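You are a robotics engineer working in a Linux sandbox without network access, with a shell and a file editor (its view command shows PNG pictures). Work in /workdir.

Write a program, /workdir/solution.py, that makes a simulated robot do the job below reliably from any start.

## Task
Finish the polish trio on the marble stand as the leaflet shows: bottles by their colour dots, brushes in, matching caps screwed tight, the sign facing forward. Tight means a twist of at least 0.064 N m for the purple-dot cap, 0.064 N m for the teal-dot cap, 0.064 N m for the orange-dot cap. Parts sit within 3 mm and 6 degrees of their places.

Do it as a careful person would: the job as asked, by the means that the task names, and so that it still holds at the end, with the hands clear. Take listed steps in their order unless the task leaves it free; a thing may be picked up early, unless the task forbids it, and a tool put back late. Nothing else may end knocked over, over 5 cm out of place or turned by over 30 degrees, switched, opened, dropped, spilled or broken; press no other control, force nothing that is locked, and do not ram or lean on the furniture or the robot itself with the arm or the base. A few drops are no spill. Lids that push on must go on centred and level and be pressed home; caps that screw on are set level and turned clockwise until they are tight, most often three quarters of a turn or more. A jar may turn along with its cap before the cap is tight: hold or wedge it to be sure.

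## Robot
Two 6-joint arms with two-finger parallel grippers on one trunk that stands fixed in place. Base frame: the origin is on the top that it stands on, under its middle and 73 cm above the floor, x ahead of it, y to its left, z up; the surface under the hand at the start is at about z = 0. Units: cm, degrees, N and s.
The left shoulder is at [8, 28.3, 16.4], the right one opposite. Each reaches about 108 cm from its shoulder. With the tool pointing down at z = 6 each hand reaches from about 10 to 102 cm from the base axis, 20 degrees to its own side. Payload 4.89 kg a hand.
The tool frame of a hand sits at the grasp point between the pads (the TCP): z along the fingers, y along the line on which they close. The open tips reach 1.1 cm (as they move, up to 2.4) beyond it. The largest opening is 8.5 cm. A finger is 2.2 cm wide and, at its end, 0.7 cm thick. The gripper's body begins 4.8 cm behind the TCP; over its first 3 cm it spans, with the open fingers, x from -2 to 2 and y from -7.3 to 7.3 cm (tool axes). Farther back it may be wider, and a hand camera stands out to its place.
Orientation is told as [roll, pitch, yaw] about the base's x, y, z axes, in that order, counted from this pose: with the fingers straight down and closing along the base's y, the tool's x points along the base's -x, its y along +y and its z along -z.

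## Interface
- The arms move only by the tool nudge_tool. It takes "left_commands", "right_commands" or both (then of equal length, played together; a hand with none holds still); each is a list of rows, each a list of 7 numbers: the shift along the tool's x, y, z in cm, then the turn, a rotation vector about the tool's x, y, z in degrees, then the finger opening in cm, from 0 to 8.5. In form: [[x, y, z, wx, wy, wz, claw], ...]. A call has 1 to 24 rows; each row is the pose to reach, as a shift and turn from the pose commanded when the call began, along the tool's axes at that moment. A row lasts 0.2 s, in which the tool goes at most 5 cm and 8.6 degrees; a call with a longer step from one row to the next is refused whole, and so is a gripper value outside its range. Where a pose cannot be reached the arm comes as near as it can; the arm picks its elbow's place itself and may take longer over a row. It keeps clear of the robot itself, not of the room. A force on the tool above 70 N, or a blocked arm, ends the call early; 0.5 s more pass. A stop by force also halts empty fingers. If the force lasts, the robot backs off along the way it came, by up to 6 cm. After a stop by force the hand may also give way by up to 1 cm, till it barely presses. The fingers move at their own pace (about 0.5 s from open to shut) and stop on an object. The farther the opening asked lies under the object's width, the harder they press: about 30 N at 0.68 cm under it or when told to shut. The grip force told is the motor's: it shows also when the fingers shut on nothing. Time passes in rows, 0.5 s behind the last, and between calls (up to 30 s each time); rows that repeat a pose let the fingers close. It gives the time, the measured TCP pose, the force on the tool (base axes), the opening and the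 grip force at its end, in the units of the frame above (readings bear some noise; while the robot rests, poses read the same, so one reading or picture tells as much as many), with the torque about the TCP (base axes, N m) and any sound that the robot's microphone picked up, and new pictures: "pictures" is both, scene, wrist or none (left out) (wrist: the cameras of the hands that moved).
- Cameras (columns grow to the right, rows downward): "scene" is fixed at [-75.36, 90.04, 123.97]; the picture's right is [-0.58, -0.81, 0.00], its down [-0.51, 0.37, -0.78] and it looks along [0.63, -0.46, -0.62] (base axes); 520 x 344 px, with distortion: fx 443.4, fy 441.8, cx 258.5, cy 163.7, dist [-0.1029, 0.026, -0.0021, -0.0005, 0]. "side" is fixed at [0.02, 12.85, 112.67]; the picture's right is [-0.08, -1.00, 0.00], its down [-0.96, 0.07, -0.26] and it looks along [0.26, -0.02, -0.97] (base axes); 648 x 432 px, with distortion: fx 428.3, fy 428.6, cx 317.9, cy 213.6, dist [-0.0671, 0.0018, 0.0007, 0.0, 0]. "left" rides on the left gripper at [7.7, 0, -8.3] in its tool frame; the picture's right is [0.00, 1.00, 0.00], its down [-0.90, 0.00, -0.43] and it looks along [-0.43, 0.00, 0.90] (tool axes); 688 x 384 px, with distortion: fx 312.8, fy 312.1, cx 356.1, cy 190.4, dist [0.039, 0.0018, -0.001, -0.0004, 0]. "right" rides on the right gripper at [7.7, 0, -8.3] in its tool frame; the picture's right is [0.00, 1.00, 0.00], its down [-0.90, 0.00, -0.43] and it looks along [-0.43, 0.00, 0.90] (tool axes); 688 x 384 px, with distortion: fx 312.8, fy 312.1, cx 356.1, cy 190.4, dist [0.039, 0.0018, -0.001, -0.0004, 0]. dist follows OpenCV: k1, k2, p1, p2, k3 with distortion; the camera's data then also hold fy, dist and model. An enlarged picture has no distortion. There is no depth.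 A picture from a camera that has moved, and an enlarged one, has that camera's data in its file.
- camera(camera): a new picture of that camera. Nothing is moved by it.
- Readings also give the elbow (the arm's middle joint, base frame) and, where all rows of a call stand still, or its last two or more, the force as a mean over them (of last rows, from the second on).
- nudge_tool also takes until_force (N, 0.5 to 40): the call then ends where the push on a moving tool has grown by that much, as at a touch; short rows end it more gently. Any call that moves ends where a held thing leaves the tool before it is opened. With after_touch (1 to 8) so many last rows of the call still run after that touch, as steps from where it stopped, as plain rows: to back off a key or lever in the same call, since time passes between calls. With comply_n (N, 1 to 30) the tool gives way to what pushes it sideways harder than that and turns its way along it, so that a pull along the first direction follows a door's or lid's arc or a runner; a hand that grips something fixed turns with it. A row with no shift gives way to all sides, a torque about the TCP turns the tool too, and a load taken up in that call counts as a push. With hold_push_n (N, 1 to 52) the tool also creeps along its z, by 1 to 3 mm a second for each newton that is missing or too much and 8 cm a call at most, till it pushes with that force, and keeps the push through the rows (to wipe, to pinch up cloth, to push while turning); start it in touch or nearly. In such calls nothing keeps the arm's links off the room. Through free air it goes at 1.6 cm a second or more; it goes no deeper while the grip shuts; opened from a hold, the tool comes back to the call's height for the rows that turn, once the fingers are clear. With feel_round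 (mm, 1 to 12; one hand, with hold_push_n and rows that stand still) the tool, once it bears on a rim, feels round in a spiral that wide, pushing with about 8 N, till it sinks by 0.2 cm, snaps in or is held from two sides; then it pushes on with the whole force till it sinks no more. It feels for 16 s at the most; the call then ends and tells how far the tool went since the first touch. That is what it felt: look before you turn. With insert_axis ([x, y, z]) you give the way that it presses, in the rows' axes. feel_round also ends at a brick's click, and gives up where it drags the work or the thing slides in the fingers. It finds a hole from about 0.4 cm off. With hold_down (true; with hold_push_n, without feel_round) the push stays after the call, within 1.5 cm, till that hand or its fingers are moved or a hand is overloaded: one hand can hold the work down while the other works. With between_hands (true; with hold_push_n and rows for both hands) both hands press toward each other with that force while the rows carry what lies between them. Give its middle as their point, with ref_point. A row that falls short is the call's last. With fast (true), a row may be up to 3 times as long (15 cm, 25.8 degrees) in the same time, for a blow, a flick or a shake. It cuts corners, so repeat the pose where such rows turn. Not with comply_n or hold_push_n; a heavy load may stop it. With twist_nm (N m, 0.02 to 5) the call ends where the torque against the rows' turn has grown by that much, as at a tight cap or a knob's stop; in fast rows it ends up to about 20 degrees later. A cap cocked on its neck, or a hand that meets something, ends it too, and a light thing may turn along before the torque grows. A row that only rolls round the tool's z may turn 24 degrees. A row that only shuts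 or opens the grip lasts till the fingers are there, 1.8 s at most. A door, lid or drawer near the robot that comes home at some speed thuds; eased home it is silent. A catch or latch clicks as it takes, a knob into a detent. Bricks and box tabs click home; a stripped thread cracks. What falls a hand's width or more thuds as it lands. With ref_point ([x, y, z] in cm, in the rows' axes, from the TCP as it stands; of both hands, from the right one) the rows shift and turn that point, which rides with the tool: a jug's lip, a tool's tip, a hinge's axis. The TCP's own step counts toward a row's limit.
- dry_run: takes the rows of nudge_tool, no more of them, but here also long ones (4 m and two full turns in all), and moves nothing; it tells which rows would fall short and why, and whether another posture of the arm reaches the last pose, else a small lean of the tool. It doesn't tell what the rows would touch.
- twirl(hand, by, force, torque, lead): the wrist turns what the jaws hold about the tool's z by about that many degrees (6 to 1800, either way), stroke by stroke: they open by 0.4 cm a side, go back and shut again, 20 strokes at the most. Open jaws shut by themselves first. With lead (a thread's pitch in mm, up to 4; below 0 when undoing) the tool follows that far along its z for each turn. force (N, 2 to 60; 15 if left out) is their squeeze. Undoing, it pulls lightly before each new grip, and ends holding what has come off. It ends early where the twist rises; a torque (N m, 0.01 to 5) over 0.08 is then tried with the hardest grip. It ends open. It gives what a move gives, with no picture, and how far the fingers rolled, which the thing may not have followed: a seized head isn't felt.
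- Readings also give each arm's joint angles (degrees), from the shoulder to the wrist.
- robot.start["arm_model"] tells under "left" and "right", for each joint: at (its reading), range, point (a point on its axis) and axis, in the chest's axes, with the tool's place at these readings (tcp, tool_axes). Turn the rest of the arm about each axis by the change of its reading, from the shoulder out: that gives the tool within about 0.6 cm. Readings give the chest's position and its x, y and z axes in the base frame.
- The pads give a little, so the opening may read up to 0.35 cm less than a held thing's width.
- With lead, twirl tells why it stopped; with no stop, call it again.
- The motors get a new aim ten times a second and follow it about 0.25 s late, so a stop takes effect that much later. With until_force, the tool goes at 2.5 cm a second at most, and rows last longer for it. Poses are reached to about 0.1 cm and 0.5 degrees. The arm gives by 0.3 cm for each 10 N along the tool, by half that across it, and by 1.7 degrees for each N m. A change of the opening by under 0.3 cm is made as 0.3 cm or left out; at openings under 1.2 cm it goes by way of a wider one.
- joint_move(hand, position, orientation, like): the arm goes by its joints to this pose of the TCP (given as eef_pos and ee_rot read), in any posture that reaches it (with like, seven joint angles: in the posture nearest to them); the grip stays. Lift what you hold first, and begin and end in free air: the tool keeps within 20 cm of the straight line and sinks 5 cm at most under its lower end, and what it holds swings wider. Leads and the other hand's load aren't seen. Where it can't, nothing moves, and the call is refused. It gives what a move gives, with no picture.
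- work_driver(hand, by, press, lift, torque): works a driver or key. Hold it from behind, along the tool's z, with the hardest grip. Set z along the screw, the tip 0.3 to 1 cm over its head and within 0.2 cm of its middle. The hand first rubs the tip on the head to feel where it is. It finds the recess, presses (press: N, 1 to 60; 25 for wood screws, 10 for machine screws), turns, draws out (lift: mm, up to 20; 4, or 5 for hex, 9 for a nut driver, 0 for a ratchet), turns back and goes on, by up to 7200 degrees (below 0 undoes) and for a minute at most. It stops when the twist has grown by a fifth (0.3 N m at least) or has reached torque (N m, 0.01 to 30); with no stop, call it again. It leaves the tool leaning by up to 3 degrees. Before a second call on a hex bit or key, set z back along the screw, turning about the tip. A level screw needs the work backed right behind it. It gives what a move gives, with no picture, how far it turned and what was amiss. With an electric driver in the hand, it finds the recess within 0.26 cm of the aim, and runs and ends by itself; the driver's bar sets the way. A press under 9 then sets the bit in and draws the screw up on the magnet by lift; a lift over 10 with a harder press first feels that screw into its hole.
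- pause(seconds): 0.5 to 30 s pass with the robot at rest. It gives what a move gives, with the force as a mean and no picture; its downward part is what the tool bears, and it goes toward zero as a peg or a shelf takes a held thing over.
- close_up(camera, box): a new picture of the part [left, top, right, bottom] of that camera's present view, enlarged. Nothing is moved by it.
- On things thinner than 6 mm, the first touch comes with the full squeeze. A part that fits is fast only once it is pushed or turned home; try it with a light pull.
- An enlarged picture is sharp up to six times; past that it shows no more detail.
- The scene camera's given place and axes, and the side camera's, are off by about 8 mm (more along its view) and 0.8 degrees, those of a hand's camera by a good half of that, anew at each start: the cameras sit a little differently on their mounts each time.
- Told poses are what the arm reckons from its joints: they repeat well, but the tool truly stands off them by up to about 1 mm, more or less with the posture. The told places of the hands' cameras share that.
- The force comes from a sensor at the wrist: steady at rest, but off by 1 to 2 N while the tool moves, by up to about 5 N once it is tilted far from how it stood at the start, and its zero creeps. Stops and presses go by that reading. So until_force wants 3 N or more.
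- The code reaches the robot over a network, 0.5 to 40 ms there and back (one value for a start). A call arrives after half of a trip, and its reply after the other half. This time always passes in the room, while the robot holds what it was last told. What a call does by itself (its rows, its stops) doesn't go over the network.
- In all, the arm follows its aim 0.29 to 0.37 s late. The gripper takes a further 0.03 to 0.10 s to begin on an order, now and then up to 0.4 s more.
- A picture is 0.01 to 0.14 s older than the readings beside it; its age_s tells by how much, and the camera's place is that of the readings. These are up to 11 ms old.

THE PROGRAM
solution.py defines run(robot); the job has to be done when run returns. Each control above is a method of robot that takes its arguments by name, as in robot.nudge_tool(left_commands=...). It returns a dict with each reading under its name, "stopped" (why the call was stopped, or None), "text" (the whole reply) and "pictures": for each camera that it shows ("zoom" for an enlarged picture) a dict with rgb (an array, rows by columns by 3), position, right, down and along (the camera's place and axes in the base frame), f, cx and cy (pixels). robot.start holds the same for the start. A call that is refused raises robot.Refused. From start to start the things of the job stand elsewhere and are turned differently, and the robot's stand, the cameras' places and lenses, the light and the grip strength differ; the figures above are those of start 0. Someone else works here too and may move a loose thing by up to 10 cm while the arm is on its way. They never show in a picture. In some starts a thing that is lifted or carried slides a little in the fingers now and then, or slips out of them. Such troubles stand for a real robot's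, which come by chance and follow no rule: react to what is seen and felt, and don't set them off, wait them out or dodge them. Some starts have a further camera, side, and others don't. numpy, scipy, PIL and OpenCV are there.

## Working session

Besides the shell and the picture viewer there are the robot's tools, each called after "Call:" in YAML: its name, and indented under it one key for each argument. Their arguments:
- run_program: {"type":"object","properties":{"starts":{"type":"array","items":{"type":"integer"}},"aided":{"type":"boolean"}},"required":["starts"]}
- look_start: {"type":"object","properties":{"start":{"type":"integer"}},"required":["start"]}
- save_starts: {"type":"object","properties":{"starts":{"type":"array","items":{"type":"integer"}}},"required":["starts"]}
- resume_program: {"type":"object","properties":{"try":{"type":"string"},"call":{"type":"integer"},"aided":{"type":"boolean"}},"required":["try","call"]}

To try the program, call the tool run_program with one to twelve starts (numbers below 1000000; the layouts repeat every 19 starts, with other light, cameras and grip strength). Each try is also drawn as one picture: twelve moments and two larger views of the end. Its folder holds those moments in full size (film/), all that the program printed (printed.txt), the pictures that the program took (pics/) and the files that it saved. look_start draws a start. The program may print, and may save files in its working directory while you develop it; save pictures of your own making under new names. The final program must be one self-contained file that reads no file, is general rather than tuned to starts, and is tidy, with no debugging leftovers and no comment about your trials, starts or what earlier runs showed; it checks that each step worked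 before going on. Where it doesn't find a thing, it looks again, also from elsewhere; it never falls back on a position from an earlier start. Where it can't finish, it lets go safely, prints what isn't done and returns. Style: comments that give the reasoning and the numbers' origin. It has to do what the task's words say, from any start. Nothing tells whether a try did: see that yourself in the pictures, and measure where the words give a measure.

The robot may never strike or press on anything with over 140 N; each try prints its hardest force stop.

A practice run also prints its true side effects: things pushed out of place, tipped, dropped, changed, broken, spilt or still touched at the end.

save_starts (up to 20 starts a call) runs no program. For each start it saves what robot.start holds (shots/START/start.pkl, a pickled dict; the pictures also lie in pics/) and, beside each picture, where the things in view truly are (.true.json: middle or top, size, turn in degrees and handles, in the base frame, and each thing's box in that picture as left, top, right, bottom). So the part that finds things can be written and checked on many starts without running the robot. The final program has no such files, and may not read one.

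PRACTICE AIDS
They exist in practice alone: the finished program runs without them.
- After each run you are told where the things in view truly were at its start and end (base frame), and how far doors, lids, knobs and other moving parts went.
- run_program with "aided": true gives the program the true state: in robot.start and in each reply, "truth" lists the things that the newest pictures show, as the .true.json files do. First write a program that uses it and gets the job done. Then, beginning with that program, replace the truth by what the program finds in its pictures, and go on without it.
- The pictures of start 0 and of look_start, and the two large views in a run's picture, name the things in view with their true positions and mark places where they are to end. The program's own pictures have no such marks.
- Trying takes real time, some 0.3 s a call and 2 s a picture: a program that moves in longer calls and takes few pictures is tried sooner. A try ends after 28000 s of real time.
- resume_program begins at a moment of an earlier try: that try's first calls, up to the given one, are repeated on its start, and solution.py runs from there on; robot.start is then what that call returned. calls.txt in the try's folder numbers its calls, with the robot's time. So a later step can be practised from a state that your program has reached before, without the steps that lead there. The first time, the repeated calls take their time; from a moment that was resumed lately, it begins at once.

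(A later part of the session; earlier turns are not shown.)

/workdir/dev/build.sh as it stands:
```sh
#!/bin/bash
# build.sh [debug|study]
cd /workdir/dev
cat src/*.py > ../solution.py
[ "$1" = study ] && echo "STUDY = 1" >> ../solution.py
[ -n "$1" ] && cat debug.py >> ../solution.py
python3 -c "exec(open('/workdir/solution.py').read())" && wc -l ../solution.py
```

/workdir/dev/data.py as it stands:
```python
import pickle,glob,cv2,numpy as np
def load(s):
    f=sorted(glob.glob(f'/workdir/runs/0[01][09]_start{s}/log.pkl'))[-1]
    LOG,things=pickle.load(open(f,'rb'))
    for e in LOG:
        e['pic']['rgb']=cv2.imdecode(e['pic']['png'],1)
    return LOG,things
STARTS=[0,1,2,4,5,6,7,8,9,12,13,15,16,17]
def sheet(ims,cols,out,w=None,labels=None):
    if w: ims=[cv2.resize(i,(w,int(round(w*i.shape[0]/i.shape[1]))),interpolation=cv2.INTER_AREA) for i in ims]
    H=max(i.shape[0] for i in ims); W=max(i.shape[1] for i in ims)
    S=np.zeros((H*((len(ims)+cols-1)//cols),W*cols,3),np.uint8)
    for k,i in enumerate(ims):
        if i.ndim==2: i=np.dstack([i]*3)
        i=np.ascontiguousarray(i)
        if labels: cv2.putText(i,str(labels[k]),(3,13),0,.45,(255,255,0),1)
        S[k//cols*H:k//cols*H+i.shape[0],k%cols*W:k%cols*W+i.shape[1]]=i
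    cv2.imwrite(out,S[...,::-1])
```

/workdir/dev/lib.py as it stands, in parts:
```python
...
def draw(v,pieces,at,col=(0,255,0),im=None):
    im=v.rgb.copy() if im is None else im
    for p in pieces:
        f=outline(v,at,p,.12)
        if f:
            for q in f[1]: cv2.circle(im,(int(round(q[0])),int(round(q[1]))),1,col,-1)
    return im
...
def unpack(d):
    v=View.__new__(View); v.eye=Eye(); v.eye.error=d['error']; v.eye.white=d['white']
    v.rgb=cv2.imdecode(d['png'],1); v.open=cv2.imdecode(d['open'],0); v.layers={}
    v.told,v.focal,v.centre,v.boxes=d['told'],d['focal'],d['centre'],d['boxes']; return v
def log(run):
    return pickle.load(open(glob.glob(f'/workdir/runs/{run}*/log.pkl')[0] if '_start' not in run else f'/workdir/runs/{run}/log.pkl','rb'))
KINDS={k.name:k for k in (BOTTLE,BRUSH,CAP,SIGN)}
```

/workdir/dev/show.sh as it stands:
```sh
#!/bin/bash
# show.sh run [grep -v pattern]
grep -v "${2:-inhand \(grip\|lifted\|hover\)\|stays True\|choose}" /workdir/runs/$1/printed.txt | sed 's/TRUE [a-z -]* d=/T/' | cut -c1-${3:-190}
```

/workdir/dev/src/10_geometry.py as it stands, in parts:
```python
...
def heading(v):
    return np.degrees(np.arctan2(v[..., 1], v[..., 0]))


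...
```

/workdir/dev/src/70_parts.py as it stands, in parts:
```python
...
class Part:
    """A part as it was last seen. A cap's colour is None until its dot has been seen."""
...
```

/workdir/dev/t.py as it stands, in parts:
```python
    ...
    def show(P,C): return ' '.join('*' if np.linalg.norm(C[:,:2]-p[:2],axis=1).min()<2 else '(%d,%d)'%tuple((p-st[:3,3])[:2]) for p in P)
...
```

View /workdir/runs/016_start13/film.png

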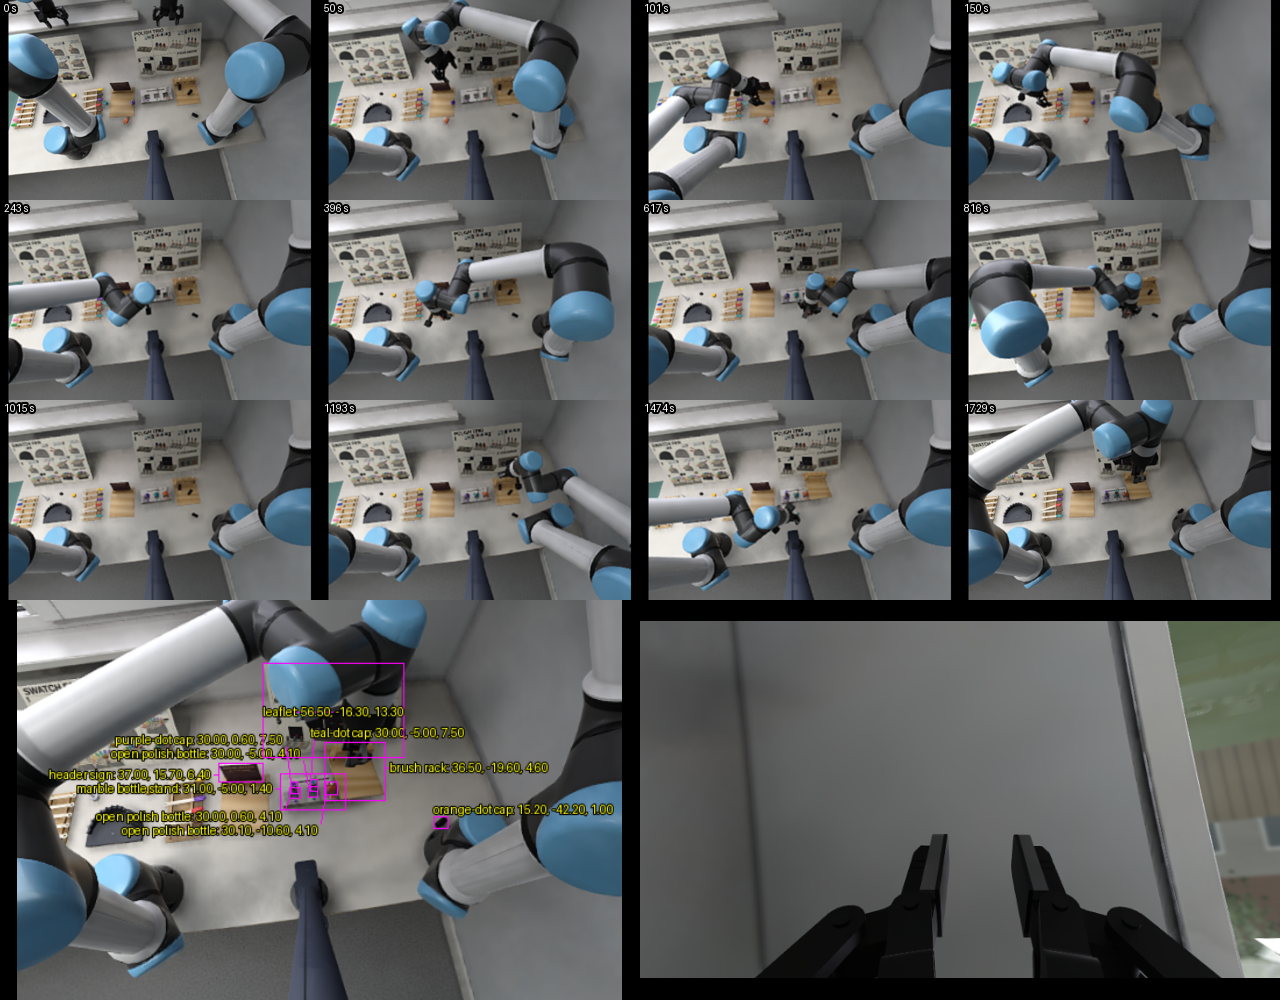

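```bash
cd /workdir && dev/show.sh 016_start13 "stays True\|choose" 180 | awk -F'[][ ]' '$2<300 && $2>0|| /^Try/ || /^   \[/' | head -75; cat > dev/t2.py <<'EOF'
exec(open('dev/lib.py').read())
L=log('016_start13'); ims=[];lab=[]
for e in L:
    if e['tag']=='stays' and 612<e['n']<625:
        p=Part(KINDS[e['kind']],e['colour'],e['at']); v=unpack(e['views'][0]); ims.append(draw(v,p.pieces,e['at'])); lab.append(e['n']); print(e['at'])
    if e['tag']=='inhand' and (615<e['n']<632 or 360<e['n']<369): 
        im=cv2.imdecode(e['pic']['png'],1); ims.append(im); lab.append(str(e['n'])+e['what'])
    if e['tag']=='room': print({k:(b[0][:3,3],round(heading(b[0][:3,0]))) for k,b in e['boxes'].items() if 'rack' in k})
sheet(ims,3,'dev/a.png',460,lab)
EOF
python3 dev/t2.py
```

```text
[21 37s] survey 8
[54 97s] stand ['orange', 'teal', 'purple'] {'right': (array([31.1 , -4.99,  0.19]), np.float64(0.05)), 'left': (array([31.06, -5.02, -0.1 ]), np.float64(0.35))}
[60 110s]    fit purple bottle n=3 q=0.96 mid=[27.13  9.48  3.2 ] tilt=0 yaw=15.1 0.9s T[-0.03  0.02  0.1 ] yaw 105.0 tilt 0
[68 130s]    fit teal bottle n=3 q=0.55 mid=[22.73 29.97  1.99] tilt=92 yaw=-77.6 0.8s T[ 7.07 -3.07 -0.49] yaw -26.0 tilt 90
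[74 141s]    fit teal bottle n=3 q=0.95 mid=[29.78 26.84  1.57] tilt=90 yaw=-10.0 0.8s T[ 0.02  0.06 -0.07] yaw -26.0 tilt 90
[80 150s]    fit orange bottle n=3 q=0.52 mid=[29.78 30.73  1.82] tilt=122 yaw=-39.4 0.8s T[ 0.02 -3.83 -0.32] yaw -26.0 tilt 90
[86 160s]    fit orange bottle n=3 q=0.98 mid=[16.75 14.4   1.59] tilt=91 yaw=-82.8 0.8s T[-0.05  0.   -0.09] yaw 53.0 tilt 90
[86 160s] searched bottle ['purple bottle', 'teal bottle', 'orange bottle']
[92 172s]    fit purple cap n=3 q=0.92 mid=[ 34.55 -20.62   1.68] tilt=90 yaw=167.5 0.6s T[-0.05  0.02 -0.08] yaw 169.0 tilt 90
[100 192s]    fit teal cap n=3 q=0.88 mid=[ 15.12 -25.95   0.92] tilt=91 yaw=-127.9 0.6s T[-0.02  0.05  0.08] yaw 52.0 tilt 90
[106 204s]    fit orange cap n=3 q=0.99 mid=[ 30.24 -26.33   1.53] tilt=90 yaw=134.3 0.6s T[-0.04  0.03  0.07] yaw -46.0 tilt 90
[106 204s] searched cap ['purple cap', 'teal cap', 'orange cap']
[106 204s] MOVE purple bottle -> seat left score=4.46 lean 0/0 open 4.9 grasp [-0.2   0.    4.33] target [30.02  0.57  1.3 ]
[115 221s]    inhand grip w=2.95 f=33.8 dtool=[ 0.06 -0.03 -0.1 ] tilt exp 0 T[-0.04 -0.05  0.1 ] yaw 105.0 tilt 0
[117 224s]    inhand lifted w=2.95 f=33.2 dtool=[ 0.06 -0.06 -0.07] tilt exp 0 T[-0.04 -0.08  0.07] yaw 105.0 tilt 0
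[119 226s]    inhand hover w=2.95 f=33.4 dtool=[ 0.01 -0.03 -0.06] tilt exp 0 T[-0.01 -0.03  0.06] yaw 91.0 tilt 1
[125 238s]    inhand down w=2.95 f=34.0 dtool=[ 0.06  0.   -0.09] tilt exp 0 T[-0.06  0.    0.09] yaw 91.0 tilt 1
[125 238s]    lowered short=0.05 force=[0.3, 0.3, 0.7]
[133 252s]    fit purple bottle n=3 q=0.99 mid=[30.08  0.58  3.98] tilt=0 yaw=1.3 0.8s T[0.02 0.02 0.12] yaw 91.0 tilt 0
[139 266s]    fit teal bottle n=3 q=0.86 mid=[29.75 26.81  1.44] tilt=90 yaw=129.4 0.8s T[0.05 0.09 0.06] yaw -26.0 tilt 90
[139 266s] MOVE teal bottle -> stand up left score=3.34 lean 30/60 open 4.9 grasp [-1.67  0.    3.07] target [18. -6.  0.]
[148 281s]    inhand grip w=2.95 f=34.1 dtool=[-0.01 -0.02 -0.05] tilt exp 89 T[-0.01  0.02  0.05] yaw -26.0 tilt 90
[150 285s]    inhand lifted w=2.95 f=34.1 dtool=[ 0.04  0.04 -0.02] tilt exp 89 T[ 0.06  0.02 -0.  ] yaw -26.0 tilt 90
[152 290s]    inhand hover w=2.95 f=33.3 dtool=[-0.03  0.01  0.03] tilt exp 0 T[ 0.01  0.01 -0.04] yaw 29.0 tilt 1
[158 301s]    inhand down w=2.95 f=33.5 dtool=[ 0.03  0.01 -0.04] tilt exp 0 T[ 0.01 -0.01  0.04] yaw 29.0 tilt 1
[158 301s]    lowered short=0.00 force=[-1.1, 2.1, 1.1]
[166 317s]    fit teal bottle n=3 q=0.94 mid=[18.01 -6.09  2.6 ] tilt=0 yaw=119.1 0.8s T[-0.01  0.09  0.1 ] yaw 29.0 tilt 0
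[166 317s] MOVE teal bottle -> seat left score=4.39 lean 0/0 open 4.9 grasp [0.   0.2  4.33] target [30.06 -5.03  1.3 ]
[175 334s]    inhand grip w=2.92 f=33.5 dtool=[ 0.13 -0.02 -0.1 ] tilt exp 0 T[-0.1  -0.08  0.1 ] yaw 29.0 tilt 0
[177 338s]    inhand lifted w=2.92 f=34.1 dtool=[ 0.07  0.01 -0.08] tilt exp 0 T[-0.07 -0.02  0.08] yaw 29.0 tilt 0
[179 340s]    inhand hover w=2.92 f=33.8 dtool=[ 0.11 -0.06 -0.03] tilt exp 0 T[-0.11 -0.06  0.03] yaw 0.0 tilt 0
[185 352s]    inhand down w=2.92 f=34.1 dtool=[ 0.04 -0.05 -0.08] tilt exp 0 T[-0.04 -0.05  0.08] yaw 0.0 tilt 0
[185 352s]    lowered short=0.06 force=[0.6, 0.1, 0.0]
[193 366s]    fit teal bottle n=3 q=0.98 mid=[29.99 -5.    3.99] tilt=0 yaw=-179.5 0.8s T[ 0.01 -0.    0.11] yaw 0.0 tilt 0
[193 366s] MOVE orange bottle -> lay down right score=4.45 lean 1/0 open 4.9 grasp [-1.63  0.    2.1 ] target [ 20.29 -11.32   1.45]
[203 392s]    inhand grip w=2.95 f=33.9 dtool=[ 0.01 -0.07  0.07] tilt exp 90 T[-0.05 -0.05 -0.07] yaw 53.0 tilt 90
[205 396s]    inhand lifted w=2.95 f=34.2 dtool=[ 0.04 -0.05  0.07] tilt exp 91 T[-0.06 -0.02 -0.07] yaw 53.0 tilt 90
[207 398s]    inhand hover w=2.92 f=33.3 dtool=[ 0.05 -0.04  0.35] tilt exp 90 T[-0.07 -0.01 -0.35] yaw 60.0 tilt 91
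[213 408s]    inhand down w=2.92 f=33.4 dtool=[ 0.08 -0.09  0.29] tilt exp 90 T[-0.11 -0.03 -0.29] yaw 60.0 tilt 91
[213 408s]    lowered short=0.34 force=[-0.3, -0.5, 0.4]
[221 420s]    fit orange bottle n=3 q=0.96 mid=[ 17.99 -10.01   1.59] tilt=89 yaw=131.1 0.8s T[-0.09  0.01 -0.09] yaw 60.0 tilt 90
[221 420s] MOVE orange bottle -> lay down right score=4.44 lean 1/0 open 4.9 grasp [-1.18  0.    2.1 ] target [ 20.29 -11.32   1.45]
[227 437s]    inhand grip w=2.92 f=33.9 dtool=[ 0.04 -0.06  0.1 ] tilt exp 89 T[-0.06 -0.03 -0.1 ] yaw 60.0 tilt 90
[229 440s]    inhand lifted w=2.92 f=33.9 dtool=[ 0.15 -0.05  1.37] tilt exp 89 T[-0.16  0.04 -1.36] yaw 60.0 tilt 90
[231 442s]    inhand hover w=2.92 f=34.6 dtool=[ 0.15 -0.04  1.4 ] tilt exp 90 T[-0.15  0.03 -1.4 ] yaw 60.0 tilt 91
[233 447s]    inhand down w=2.92 f=33.9 dtool=[ 0.07 -0.09  1.32] tilt exp 90 T[-0.1  -0.04 -1.32] yaw 60.0 tilt 91
[233 447s]    lowered short=1.37 force=[0.3, 0.1, 0.5]
[236 457s]    lowered short=1.19 force=[0.5, 0.1, 0.9]
Trying again: orange bottle: it came to rest 1.4 cm too high
[244 474s]    fit orange bottle n=3 q=0.96 mid=[17.98 -9.98  1.58] tilt=90 yaw=166.9 0.7s T[-0.08 -0.02 -0.08] yaw 60.0 tilt 90
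[244 474s] MOVE orange bottle -> lay down right score=4.46 lean 0/0 open 4.9 grasp [-1.18  0.    2.1 ] target [ 20.29 -11.32   1.45]
[253 492s]    inhand grip w=2.92 f=34.3 dtool=[ 0.12 -0.11  0.1 ] tilt exp 90 T[-0.16 -0.04 -0.1 ] yaw 61.0 tilt 90
[255 495s]    inhand lifted w=2.92 f=33.6 dtool=[ 0.05 -0.05  0.11] tilt exp 89 T[-0.07 -0.02 -0.11] yaw 61.0 tilt 90
[257 497s]    inhand hover w=2.92 f=33.8 dtool=[ 0.1  -0.1   0.17] tilt exp 90 T[-0.13 -0.03 -0.17] yaw 60.0 tilt 90
[263 507s]    inhand down w=2.92 f=34.0 dtool=[ 0.13 -0.05  0.08] tilt exp 90 T[-0.13  0.02 -0.08] yaw 60.0 tilt 90
[263 507s]    lowered short=0.13 force=[0.4, 0.2, 1.1]
[271 520s]    fit orange bottle n=3 q=0.96 mid=[ 18.   -10.02   1.58] tilt=90 yaw=-144.1 0.8s T[-0.1   0.02 -0.08] yaw 60.0 tilt 90
[271 520s] MOVE orange bottle -> lay down right score=4.56 lean 1/0 open 4.9 grasp [-1.63  0.    2.1 ] target [ 19.32 -12.29   1.45]
[281 545s]    inhand grip w=2.95 f=33.1 dtool=[-0.08  0.05  0.04] tilt exp 89 T[-0.1  -0.   -0.04] yaw 60.0 tilt 90
[283 548s]    inhand lifted w=2.95 f=33.7 dtool=[-0.08 -0.01  0.03] tilt exp 90 T[-0.06  0.04 -0.03] yaw 60.0 tilt 90
[285 550s]    inhand hover w=2.95 f=33.5 dtool=[-0.09  0.02  0.15] tilt exp 90 T[-0.06  0.07 -0.15] yaw 30.0 tilt 91
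[288 558s]    inhand down w=2.92 f=34.2 dtool=[-0.03  0.07  0.5 ] tilt exp 90 T[-0.08 -0.01 -0.5 ] yaw 30.0 tilt 93
[288 558s]    lowered short=0.55 force=[0.0, 0.1, 0.7]
[295 572s]    lowered short=0.42 force=[-0.3, -0.3, 0.7]
Trying again: orange bottle: it came to rest 0.5 cm too high
Trying again: orange bottle: it came to rest 2.5 cm too high
   [659] nudge_tool stopped: stopped in row 3 (right hand): it sank and bears again, or is held from two sides; the commanded pose is now the measured one
   [659] nudge_tool: the right tool went since the first touch: [-0.27, -0.18, -0.65] | head pan, tilt: [-7.5, 63.5] | stopped in row 3 (right hand): it sank and bears again, or is
   [661] twirl: head pan, tilt: [-7.5, 63.5] | fingers rolled: 552.0 | strokes: 6 | stopped: the twist at the wrist rose to the torque asked for
   [718] twirl: head pan, tilt: [-7.5, 63.5] | fingers rolled: 506.0 | strokes: 5 | stopped: the twist at the wrist rose to the torque asked for
Trying again: orange cap: it is no longer where it was
Trying again: orange cap: it is no longer where it was
Trying again: no cap could be reached
Trying again: no cap could be reached
Trying again: no cap could be reached
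{'bracket': (array([-2.4,  0. ,  9.1]), 0), 'rack board': (array([ 32.75, -24.5 ,   0.3 ]), -2), 'rack': (array([ 37.75, -24.63,   2.9 ]), -2)}
[[ -0.01  -0.22  -0.98  36.34]
 [  0.    -0.98   0.22 -21.01]
 [ -1.    -0.     0.01   1.67]
 [  0.     0.     0.     1.  ]]
```

View /workdir/dev/a.png

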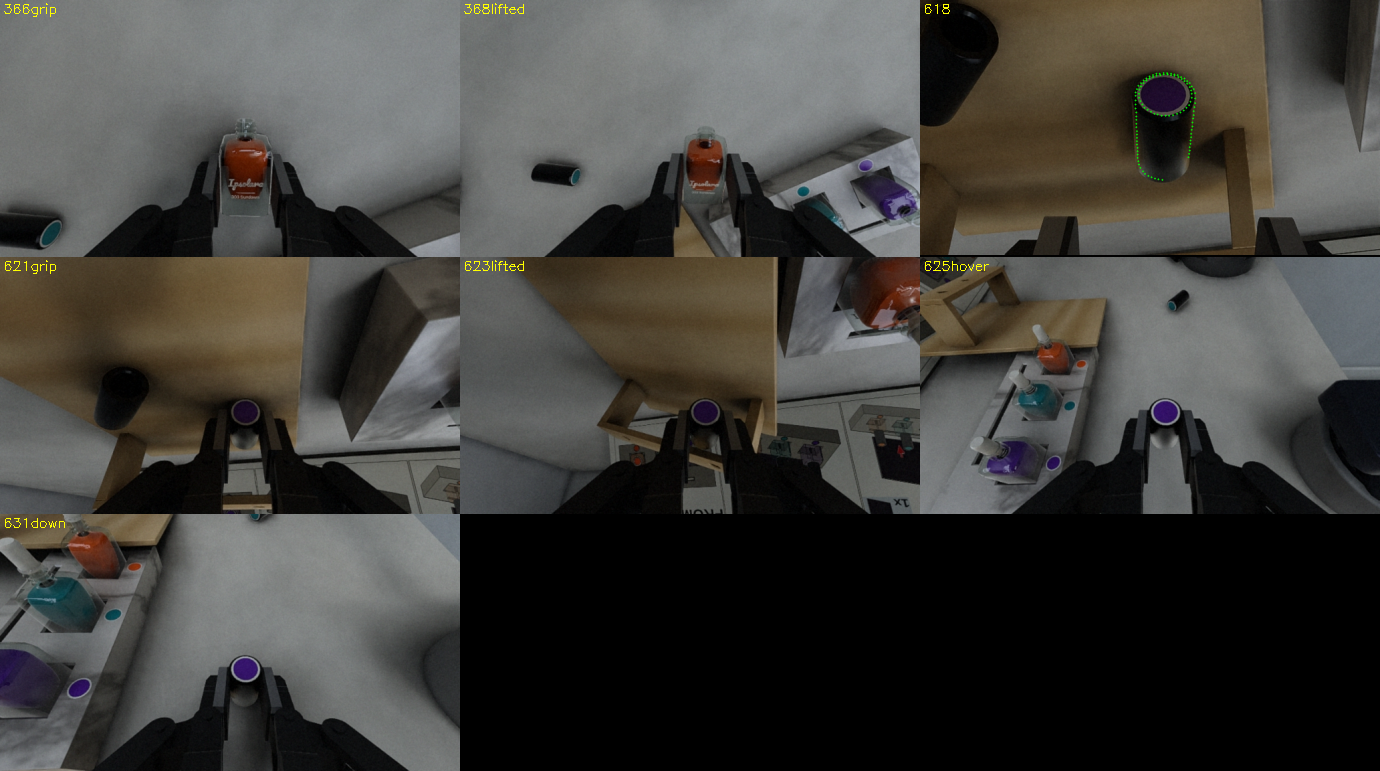

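```bash
cd /workdir
for r in 015_start5 015_start2 016_start0 016_start1 016_start9 016_start13; do echo $r $(stat -c %y runs/$r/pics/000_left.png | cut -c12-19) $(stat -c %y runs/$r/log.pkl | cut -c12-19) $(du -sm runs/$r | cut -f1)MB; done; dev/show.sh 016_start9 "inhand\|stays True\|choose\|lowered" 150 | head -24; for r in 0 1; do dev/show.sh 016_start$r "inhand\|stays True\|choose\|fit" 150 | grep -v "lowered short=-\?0\.[01]"; done
```

```text
015_start5 00:00:00 09:51:50 127MB
015_start2 00:00:00 09:50:22 133MB
016_start0 00:00:00 10:12:39 124MB
016_start1 00:00:00 10:11:00 126MB
016_start9 00:00:00 10:07:08 119MB
016_start13 00:00:00 10:19:43 209MB
[21 36s] survey 8
[54 93s] stand ['orange', 'teal', 'purple'] {'right': (array([25.99, -4.95, -0.02]), np.float64(0.15)), 'left': (array([26.  , -4.97,  0.14]), np.floa
[60 105s]    fit purple bottle n=3 q=0.94 mid=[28.98 16.37  3.31] tilt=0 yaw=58.5 0.9s T[-0.08 -0.07 -0.01] yaw -31.0 tilt 0
[66 115s]    fit teal bottle n=3 q=0.75 mid=[31.25 27.4   2.01] tilt=114 yaw=-128.7 0.8s T[ 0.25 -0.   -0.51] yaw -148.0 tilt 90
[72 126s]    fit orange bottle n=3 q=0.97 mid=[13.29  1.34  2.76] tilt=0 yaw=19.3 0.8s T[ 0.01 -0.04 -0.06] yaw -68.0 tilt 0
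[72 126s] searched bottle ['purple bottle', 'teal bottle', 'orange bottle']
[78 137s]    fit cap n=3 q=0.97 mid=[ 28.19 -17.33   1.59] tilt=106 yaw=-79.9 0.7s T[-0.09  0.03 -0.19] yaw 67.0 tilt 105
[80 140s]    fit cap n=4 q=0.98 mid=[ 28.15 -17.34   1.58] tilt=105 yaw=-79.0 0.7s T[-0.05  0.04 -0.18] yaw 67.0 tilt 105
[83 147s]    fit cap n=5 q=0.96 mid=[ 28.18 -17.33   1.63] tilt=105 yaw=-79.9 0.7s T[-0.08  0.03 -0.23] yaw 67.0 tilt 105
[89 157s]    fit teal cap n=3 q=0.93 mid=[ 14.72 -32.3    1.18] tilt=91 yaw=-35.8 0.6s T[-0.02 -0.   -0.18] yaw 55.0 tilt 90
[95 166s]    fit cap n=3 q=0.97 mid=[ 27.38 -37.17   1.19] tilt=91 yaw=44.5 0.6s T[-0.08 -0.03 -0.19] yaw -135.0 tilt 90
[97 170s]    fit cap n=4 q=0.93 mid=[ 27.33 -37.17   1.16] tilt=91 yaw=43.9 0.5s T[-0.03 -0.03 -0.16] yaw -135.0 tilt 90
[99 175s]    fit cap n=5 q=0.95 mid=[ 27.37 -37.17   1.18] tilt=91 yaw=44.5 0.6s T[-0.07 -0.03 -0.18] yaw -135.0 tilt 90
[99 175s] searched cap ['cap', 'teal cap', 'cap']
[99 175s] MOVE purple bottle -> seat left score=4.41 lean 0/0 open 4.9 grasp [0.   0.2  4.33] target [25.07  0.64  1.54]
[128 222s]    fit purple bottle n=3 q=0.96 mid=[25.06  0.51  4.15] tilt=0 yaw=177.7 0.7s T[-0.06 -0.01 -0.05] yaw -90.0 tilt 0
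[128 222s] MOVE orange bottle -> seat left score=4.33 lean 0/0 open 4.9 grasp [ 0.2  -0.    4.33] target [ 24.94 -10.56   1.54]
   [147] nudge_tool stopped: stopped in row 3 (left hand): it sank and bears again, or is held from two sides; the commanded pose is now the measured 
   [147] nudge_tool: the left tool went since the first touch: [0.09, -0.08, 0.0] | stopped in row 3 (left hand): it sank and bears again, or is held 
[156 271s]    fit orange bottle n=3 q=0.99 mid=[ 25.02 -10.61   4.17] tilt=0 yaw=1.2 0.8s T[-0.02  0.01 -0.07] yaw 2.0 tilt 0
[156 271s] MOVE teal bottle -> lay down left score=3.45 lean 27/0 open 3.6 grasp [-1.63  0.    2.5 ] target [12.67 -1.71  1.45]
Trying again: teal bottle: it came to rest 1.5 cm too high
[189 352s]    fit teal bottle n=3 q=0.82 mid=[31.36 27.32  1.45] tilt=90 yaw=164.1 0.8s T[ 0.04 -0.02  0.05] yaw -153.0 tilt 90
[189 352s] MOVE teal bottle -> lay down right score=4.22 lean 0/0 open 4.1 grasp [-1.63  0.    2.5 ] target [11.71 -2.67  1.45]
[21 37s] survey 8
[42 74s] stand ['orange', 'teal', 'purple'] {'right': (array([31.01, -5.02, -0.  ]), np.float64(-0.33)), 'left': (array([30.96, -5.07, -0.03]), np.flo
[60 105s] searched bottle ['purple bottle', 'teal bottle', 'orange bottle']
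[82 142s] searched cap ['purple cap', 'teal cap', 'cap']
[82 142s] MOVE purple bottle -> seat left score=4.06 lean 18/0 open 4.9 grasp [-0.2   0.    4.33] target [30.01  0.54  1.37]
[108 188s] MOVE teal bottle -> seat left score=4.41 lean 0/0 open 4.9 grasp [-0.   -0.2   4.33] target [29.96 -5.06  1.37]
[136 240s] MOVE orange bottle -> seat left score=4.40 lean 0/0 open 4.9 grasp [-0.2   0.    4.33] target [ 29.92 -10.66   1.37]
[168 316s] MOVE brush -> seat right score=4.69 lean 0/0 open 2.9 grasp [0.   0.   7.27] target [29.95 -5.    2.4 ]
[201 388s] MOVE brush -> seat right score=4.75 lean 0/0 open 2.9 grasp [0.   0.   7.27] target [ 30.06 -10.58   2.4 ]
[233 463s] MOVE brush -> seat right score=4.72 lean 0/0 open 2.9 grasp [0.   0.   7.27] target [30.04  0.54  2.4 ]
[259 516s] MOVE teal cap -> seat left score=3.97 lean 0/0 open 4.0 grasp [0.   0.   4.89] target [29.9  -5.05  5.97]
   [282] twirl: fingers rolled: 549.0 | strokes: 6 | stopped: the twist at the wrist rose to the torque asked for
[290 616s] MOVE purple cap -> lay down left score=3.54 lean 0/0 open 5.7 grasp [-2.16 -1.    1.83] target [16.42 -0.91  0.98]
[317 675s] MOVE purple cap -> stand up left score=3.23 lean 45/45 open 4.0 grasp [-1.83  0.    3.68] target [30.  14.   0.6]
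[345 736s] MOVE purple cap -> seat left score=4.01 lean 0/0 open 4.0 grasp [0.   0.   4.89] target [30.    0.5   5.97]
   [367] twirl: fingers rolled: 539.0 | strokes: 6 | stopped: the twist at the wrist rose to the torque asked for
[375 830s] MOVE cap -> lay down left score=4.72 lean 1/0 open 4.0 grasp [-2.29  0.    1.85] target [ 28.   -20.17   1.58]
[404 885s] MOVE orange cap -> stand up left score=3.20 lean 38/52 open 4.0 grasp [-2.05  0.    3.67] target [ 20. -18.   0.]
[429 935s] MOVE orange cap -> seat left score=4.02 lean 0/0 open 4.0 grasp [0.   0.   4.89] target [ 30.   -10.63   5.97]
   [450] twirl: fingers rolled: 511.0 | strokes: 5 | stopped: the twist at the wrist rose to the torque asked for
[534 1163s] MOVE sign -> seat left score=5.06 lean 0/0 open 2.3 grasp [ 0.   -0.   10.93] target [33.86 -5.09  1.37]
Trying again: sign: it does not sit in its place
[569 1224s] MOVE sign -> seat right score=5.15 lean 0/0 open 2.3 grasp [ 0.   -0.   10.93] target [33.91 -5.04  1.4 ]
[589 1256s]    lowered short=-0.20 force=[-0.5, -0.4, 0.1]
The polish trio is finished.
[598 1271s] END cpu 141
[21 37s] survey 8
[42 74s] stand ['orange', 'teal', 'purple'] {'right': (array([31.06, -4.96, -0.01]), np.float64(-0.23)), 'left': (array([31.09, -4.91,  0.06]), np.flo
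[60 106s] searched bottle ['purple bottle', 'teal bottle', 'orange bottle']
[82 148s] searched cap ['teal cap', 'orange cap', 'purple cap']
[82 148s] MOVE purple bottle -> seat left score=4.46 lean 0/0 open 4.9 grasp [-0.   -0.2   4.33] target [30.08  0.69  1.46]
   [101] nudge_tool stopped: stopped in row 3 (left hand): it sank and bears again, or is held from two sides; the commanded pose is now the measured 
   [101] nudge_tool: the left tool went since the first touch: [-0.1, -0.16, 0.0] | stopped in row 3 (left hand): it sank and bears again, or is held 
[110 200s] MOVE teal bottle -> seat left score=4.39 lean 0/0 open 4.9 grasp [0.   0.2  4.33] target [30.09 -4.91  1.46]
[136 247s] MOVE orange bottle -> seat left score=4.41 lean 0/0 open 4.9 grasp [-0.   -0.2   4.33] target [ 30.1  -10.51   1.46]
[171 324s] MOVE brush -> seat right score=4.63 lean 0/0 open 2.9 grasp [0.   0.   7.27] target [30.08 -4.97  2.39]
[205 413s] MOVE brush -> seat left score=4.74 lean 0/0 open 2.9 grasp [0.   0.   7.27] target [ 30.09 -10.46   2.46]
[240 491s] MOVE brush -> seat left score=4.65 lean 0/0 open 2.9 grasp [0.   0.   7.27] target [29.98  0.63  2.46]
[268 547s] MOVE teal cap -> stand up left score=3.17 lean 38/53 open 4.0 grasp [-1.81  0.    3.24] target [18.  2.  0.]
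[296 608s] MOVE teal cap -> seat left score=4.02 lean 0/0 open 4.0 grasp [0.   0.   4.89] target [30.11 -4.92  6.06]
   [316] twirl: fingers rolled: 510.0 | strokes: 5 | stopped: the twist at the wrist rose to the torque asked for
[324 693s] MOVE orange cap -> stand up left score=3.26 lean 46/45 open 4.0 grasp [-1.83  0.    3.68] target [ 28.  -22.    0.6]
[349 754s] MOVE orange cap -> seat left score=4.00 lean 0/0 open 4.0 grasp [0.   0.   4.89] target [ 30.09 -10.46   6.06]
   [368] twirl: fingers rolled: 509.0 | strokes: 5 | stopped: the twist at the wrist rose to the torque asked for
[376 838s] MOVE purple cap -> stand up left score=1.88 lean 25/60 open 2.7 grasp [-2.07 -0.55  3.32] target [18. -6.  0.]
[401 895s] MOVE purple cap -> seat left score=4.02 lean 0/0 open 4.0 grasp [0.   0.   4.89] target [29.98  0.63  6.06]
   [422] twirl: fingers rolled: 494.0 | strokes: 5 | stopped: the twist at the wrist rose to the torque asked for
[506 1132s] MOVE sign -> seat left score=5.07 lean 0/0 open 2.3 grasp [ 0.   -0.   10.93] target [33.99 -4.9   1.46]
The polish trio is finished.
[535 1180s] END cpu 127
```

```bash
cd /workdir/dev && wc -l src/* && cat build.sh show.sh && cat src/00_head* src/05_dims* src/10_geometry*
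```

```text
   11 src/00_head.py
   14 src/05_dims.py
  101 src/10_geometry.py
  107 src/20_arm.py
   79 src/30_room.py
  162 src/40_rig.py
  117 src/50_view.py
   62 src/55_stand.py
   59 src/60_survey.py
  107 src/65_fit.py
  144 src/70_parts.py
  133 src/75_plan.py
  215 src/80_scout.py
  120 src/85_handler.py
  159 src/90_job.py
 1590 total
#!/bin/bash
# build.sh [debug|study]
cd /workdir/dev
cat src/*.py > ../solution.py
[ "$1" = study ] && echo "STUDY = 1" >> ../solution.py
[ -n "$1" ] && cat debug.py >> ../solution.py
python3 -c "exec(open('/workdir/solution.py').read())" && wc -l ../solution.py
#!/bin/bash
# show.sh run [grep -v pattern]
grep -v "${2:-inhand \(grip\|lifted\|hover\)\|stays True\|choose}" /workdir/runs/$1/printed.txt | sed 's/TRUE [a-z -]* d=/T/' | cut -c1-${3:-190}
"""Finish the polish trio."""
import copy
import itertools
from collections import namedtuple

import cv2
import numpy as np
from scipy import ndimage
from scipy.optimize import least_squares
from scipy.spatial.transform import Rotation

# ---------------------------------------------------------------------------------------------
# The things of the job, measured in the robot's pictures (cm). A part's frame has its origin in
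# the middle of its underside and z up its axis. The stand's frame lies on the table under its
# middle, x toward its back.
# ---------------------------------------------------------------------------------------------
COLOURS = ("purple", "teal", "orange")
STAND_HALF = np.array([4.4, 9.5, 1.4])
DOT_X, DOT_PITCH, DOT_RADIUS = -3.58, 5.6, 0.55
POCKET_X, SLOT_X, FLOOR_Z = -1.0, 2.9, 1.4
BOARD_HALF = np.array([10.0, 7.5, 0.3])  # both the brush rack and the sign's holder stand on one
RACK_X, RACK_HALF, RACK_PITCH, RACK_BRUSH_Z = 5.0, np.array([1.6, 6.8, 2.9]), 4.2, 1.4
HOLDER_X, HOLDER_HALF = 7.0, np.array([1.6, 6.9, 1.3])


# ---------------------------------------------------------------------------------------------
# Geometry. A pose is a 4 x 4 matrix; stacks of poses are handled at once.
# ---------------------------------------------------------------------------------------------
X, Y, Z = np.eye(3)
TOOL_DOWN = np.diag([-1.0, 1.0, -1.0])  # the tool's axes at roll = pitch = yaw = 0


def unit(v):
    return v / np.linalg.norm(v, axis=-1, keepdims=True)


def turn(axis, degrees):
    return Rotation.from_rotvec(np.multiply.outer(np.radians(degrees), axis)).as_matrix()


def pose(place=(0, 0, 0), axes=np.eye(3)):
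    place, axes = np.asarray(place, float), np.asarray(axes, float)
    out = np.zeros(np.broadcast_shapes(place.shape[:-1], axes.shape[:-2]) + (4, 4))
    out[..., :3, :3], out[..., :3, 3], out[..., 3, 3] = axes, place, 1
    return out


def shifted(at, by):
    """The pose moved by a vector of the base frame."""
    return pose(at[..., :3, 3] + by, at[..., :3, :3])


def placed(at, points):
    """Points given in the frame of a pose, in the frame that the pose is given in."""
    return points @ np.swapaxes(at[..., :3, :3], -1, -2) + at[..., None, :3, 3]


def gap(a, b):
    """Distance (cm) and angle (degrees) between two poses."""
    cosine = (np.sum(a[..., :3, :3] * b[..., :3, :3], axis=(-1, -2)) - 1) / 2
    return (np.linalg.norm(a[..., :3, 3] - b[..., :3, 3], axis=-1),
            np.degrees(np.arccos(np.clip(cosine, -1, 1))))


def between(a, b, shares):
    """Poses on the straight way from a to b."""
    swing = Rotation.from_matrix(a[:3, :3].T @ b[:3, :3]).as_rotvec()
    return pose(a[:3, 3] + np.outer(shares, b[:3, 3] - a[:3, 3]),
                a[:3, :3] @ Rotation.from_rotvec(np.outer(shares, swing)).as_matrix())


def heading(v):
    return np.degrees(np.arctan2(v[..., 1], v[..., 0]))


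def tilt(at):
    """Degrees between the pose's z axis and straight up."""
    return np.degrees(np.arccos(np.clip(at[..., 2, 2], -1, 1)))


def lean(tool):
    """Degrees between the fingers and straight down."""
    return 180 - tilt(tool)


def grid(xs, ys, zs):
    return np.stack(np.meshgrid(xs, ys, zs, indexing="ij"), -1).reshape(-1, 3).astype(float)


def balls(centres, radius):
    """Rows of x, y, z, radius: the form in which the robot and its load meet obstacles."""
    centres = np.asarray(centres, float)
    return np.concatenate([centres, np.full(centres.shape[:-1] + (1,), radius)], -1)


def rod(a, b, radius, count):
    return balls(np.linspace(a, b, count, axis=-2), radius)


def corners(at, half, radius=0.0):
    return balls(placed(at, grid(*[[-1, 1]] * 3) * half), radius)


def box_distance(points, at, half):
    """From points to a box, given by the pose of its middle and its half sizes; < 0 inside."""
    over = np.abs((points - at[:3, 3]) @ at[:3, :3]) - half
    outside = np.linalg.norm(np.maximum(over, 0), axis=-1)
    return np.where(outside > 0, outside, over.max(-1))


def box_blocks(eye, points, at, half):
    """Whether a box is in the way from the eye to the points."""
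    origin, rays = (eye - at[:3, 3]) @ at[:3, :3], (points - eye) @ at[:3, :3] + 1e-9
    near, far = (-half - origin) / rays, (half - origin) / rays
    enter, leave = np.minimum(near, far).max(-1), np.maximum(near, far).min(-1)
    return np.maximum(enter, 0) < np.minimum(leave, 1)


def ball_gap(a, b):
    """The least gap between two sets of balls."""
    ca, cb = a[..., :3], b[..., :3]
    squares = ((ca ** 2).sum(-1)[..., None] + (cb ** 2).sum(-1)[..., None, :]
               - 2 * ca @ np.swapaxes(cb, -1, -2))
    return (np.sqrt(np.maximum(squares, 0)) - a[..., 3:] - b[..., None, :, 3]).min((-1, -2))
```

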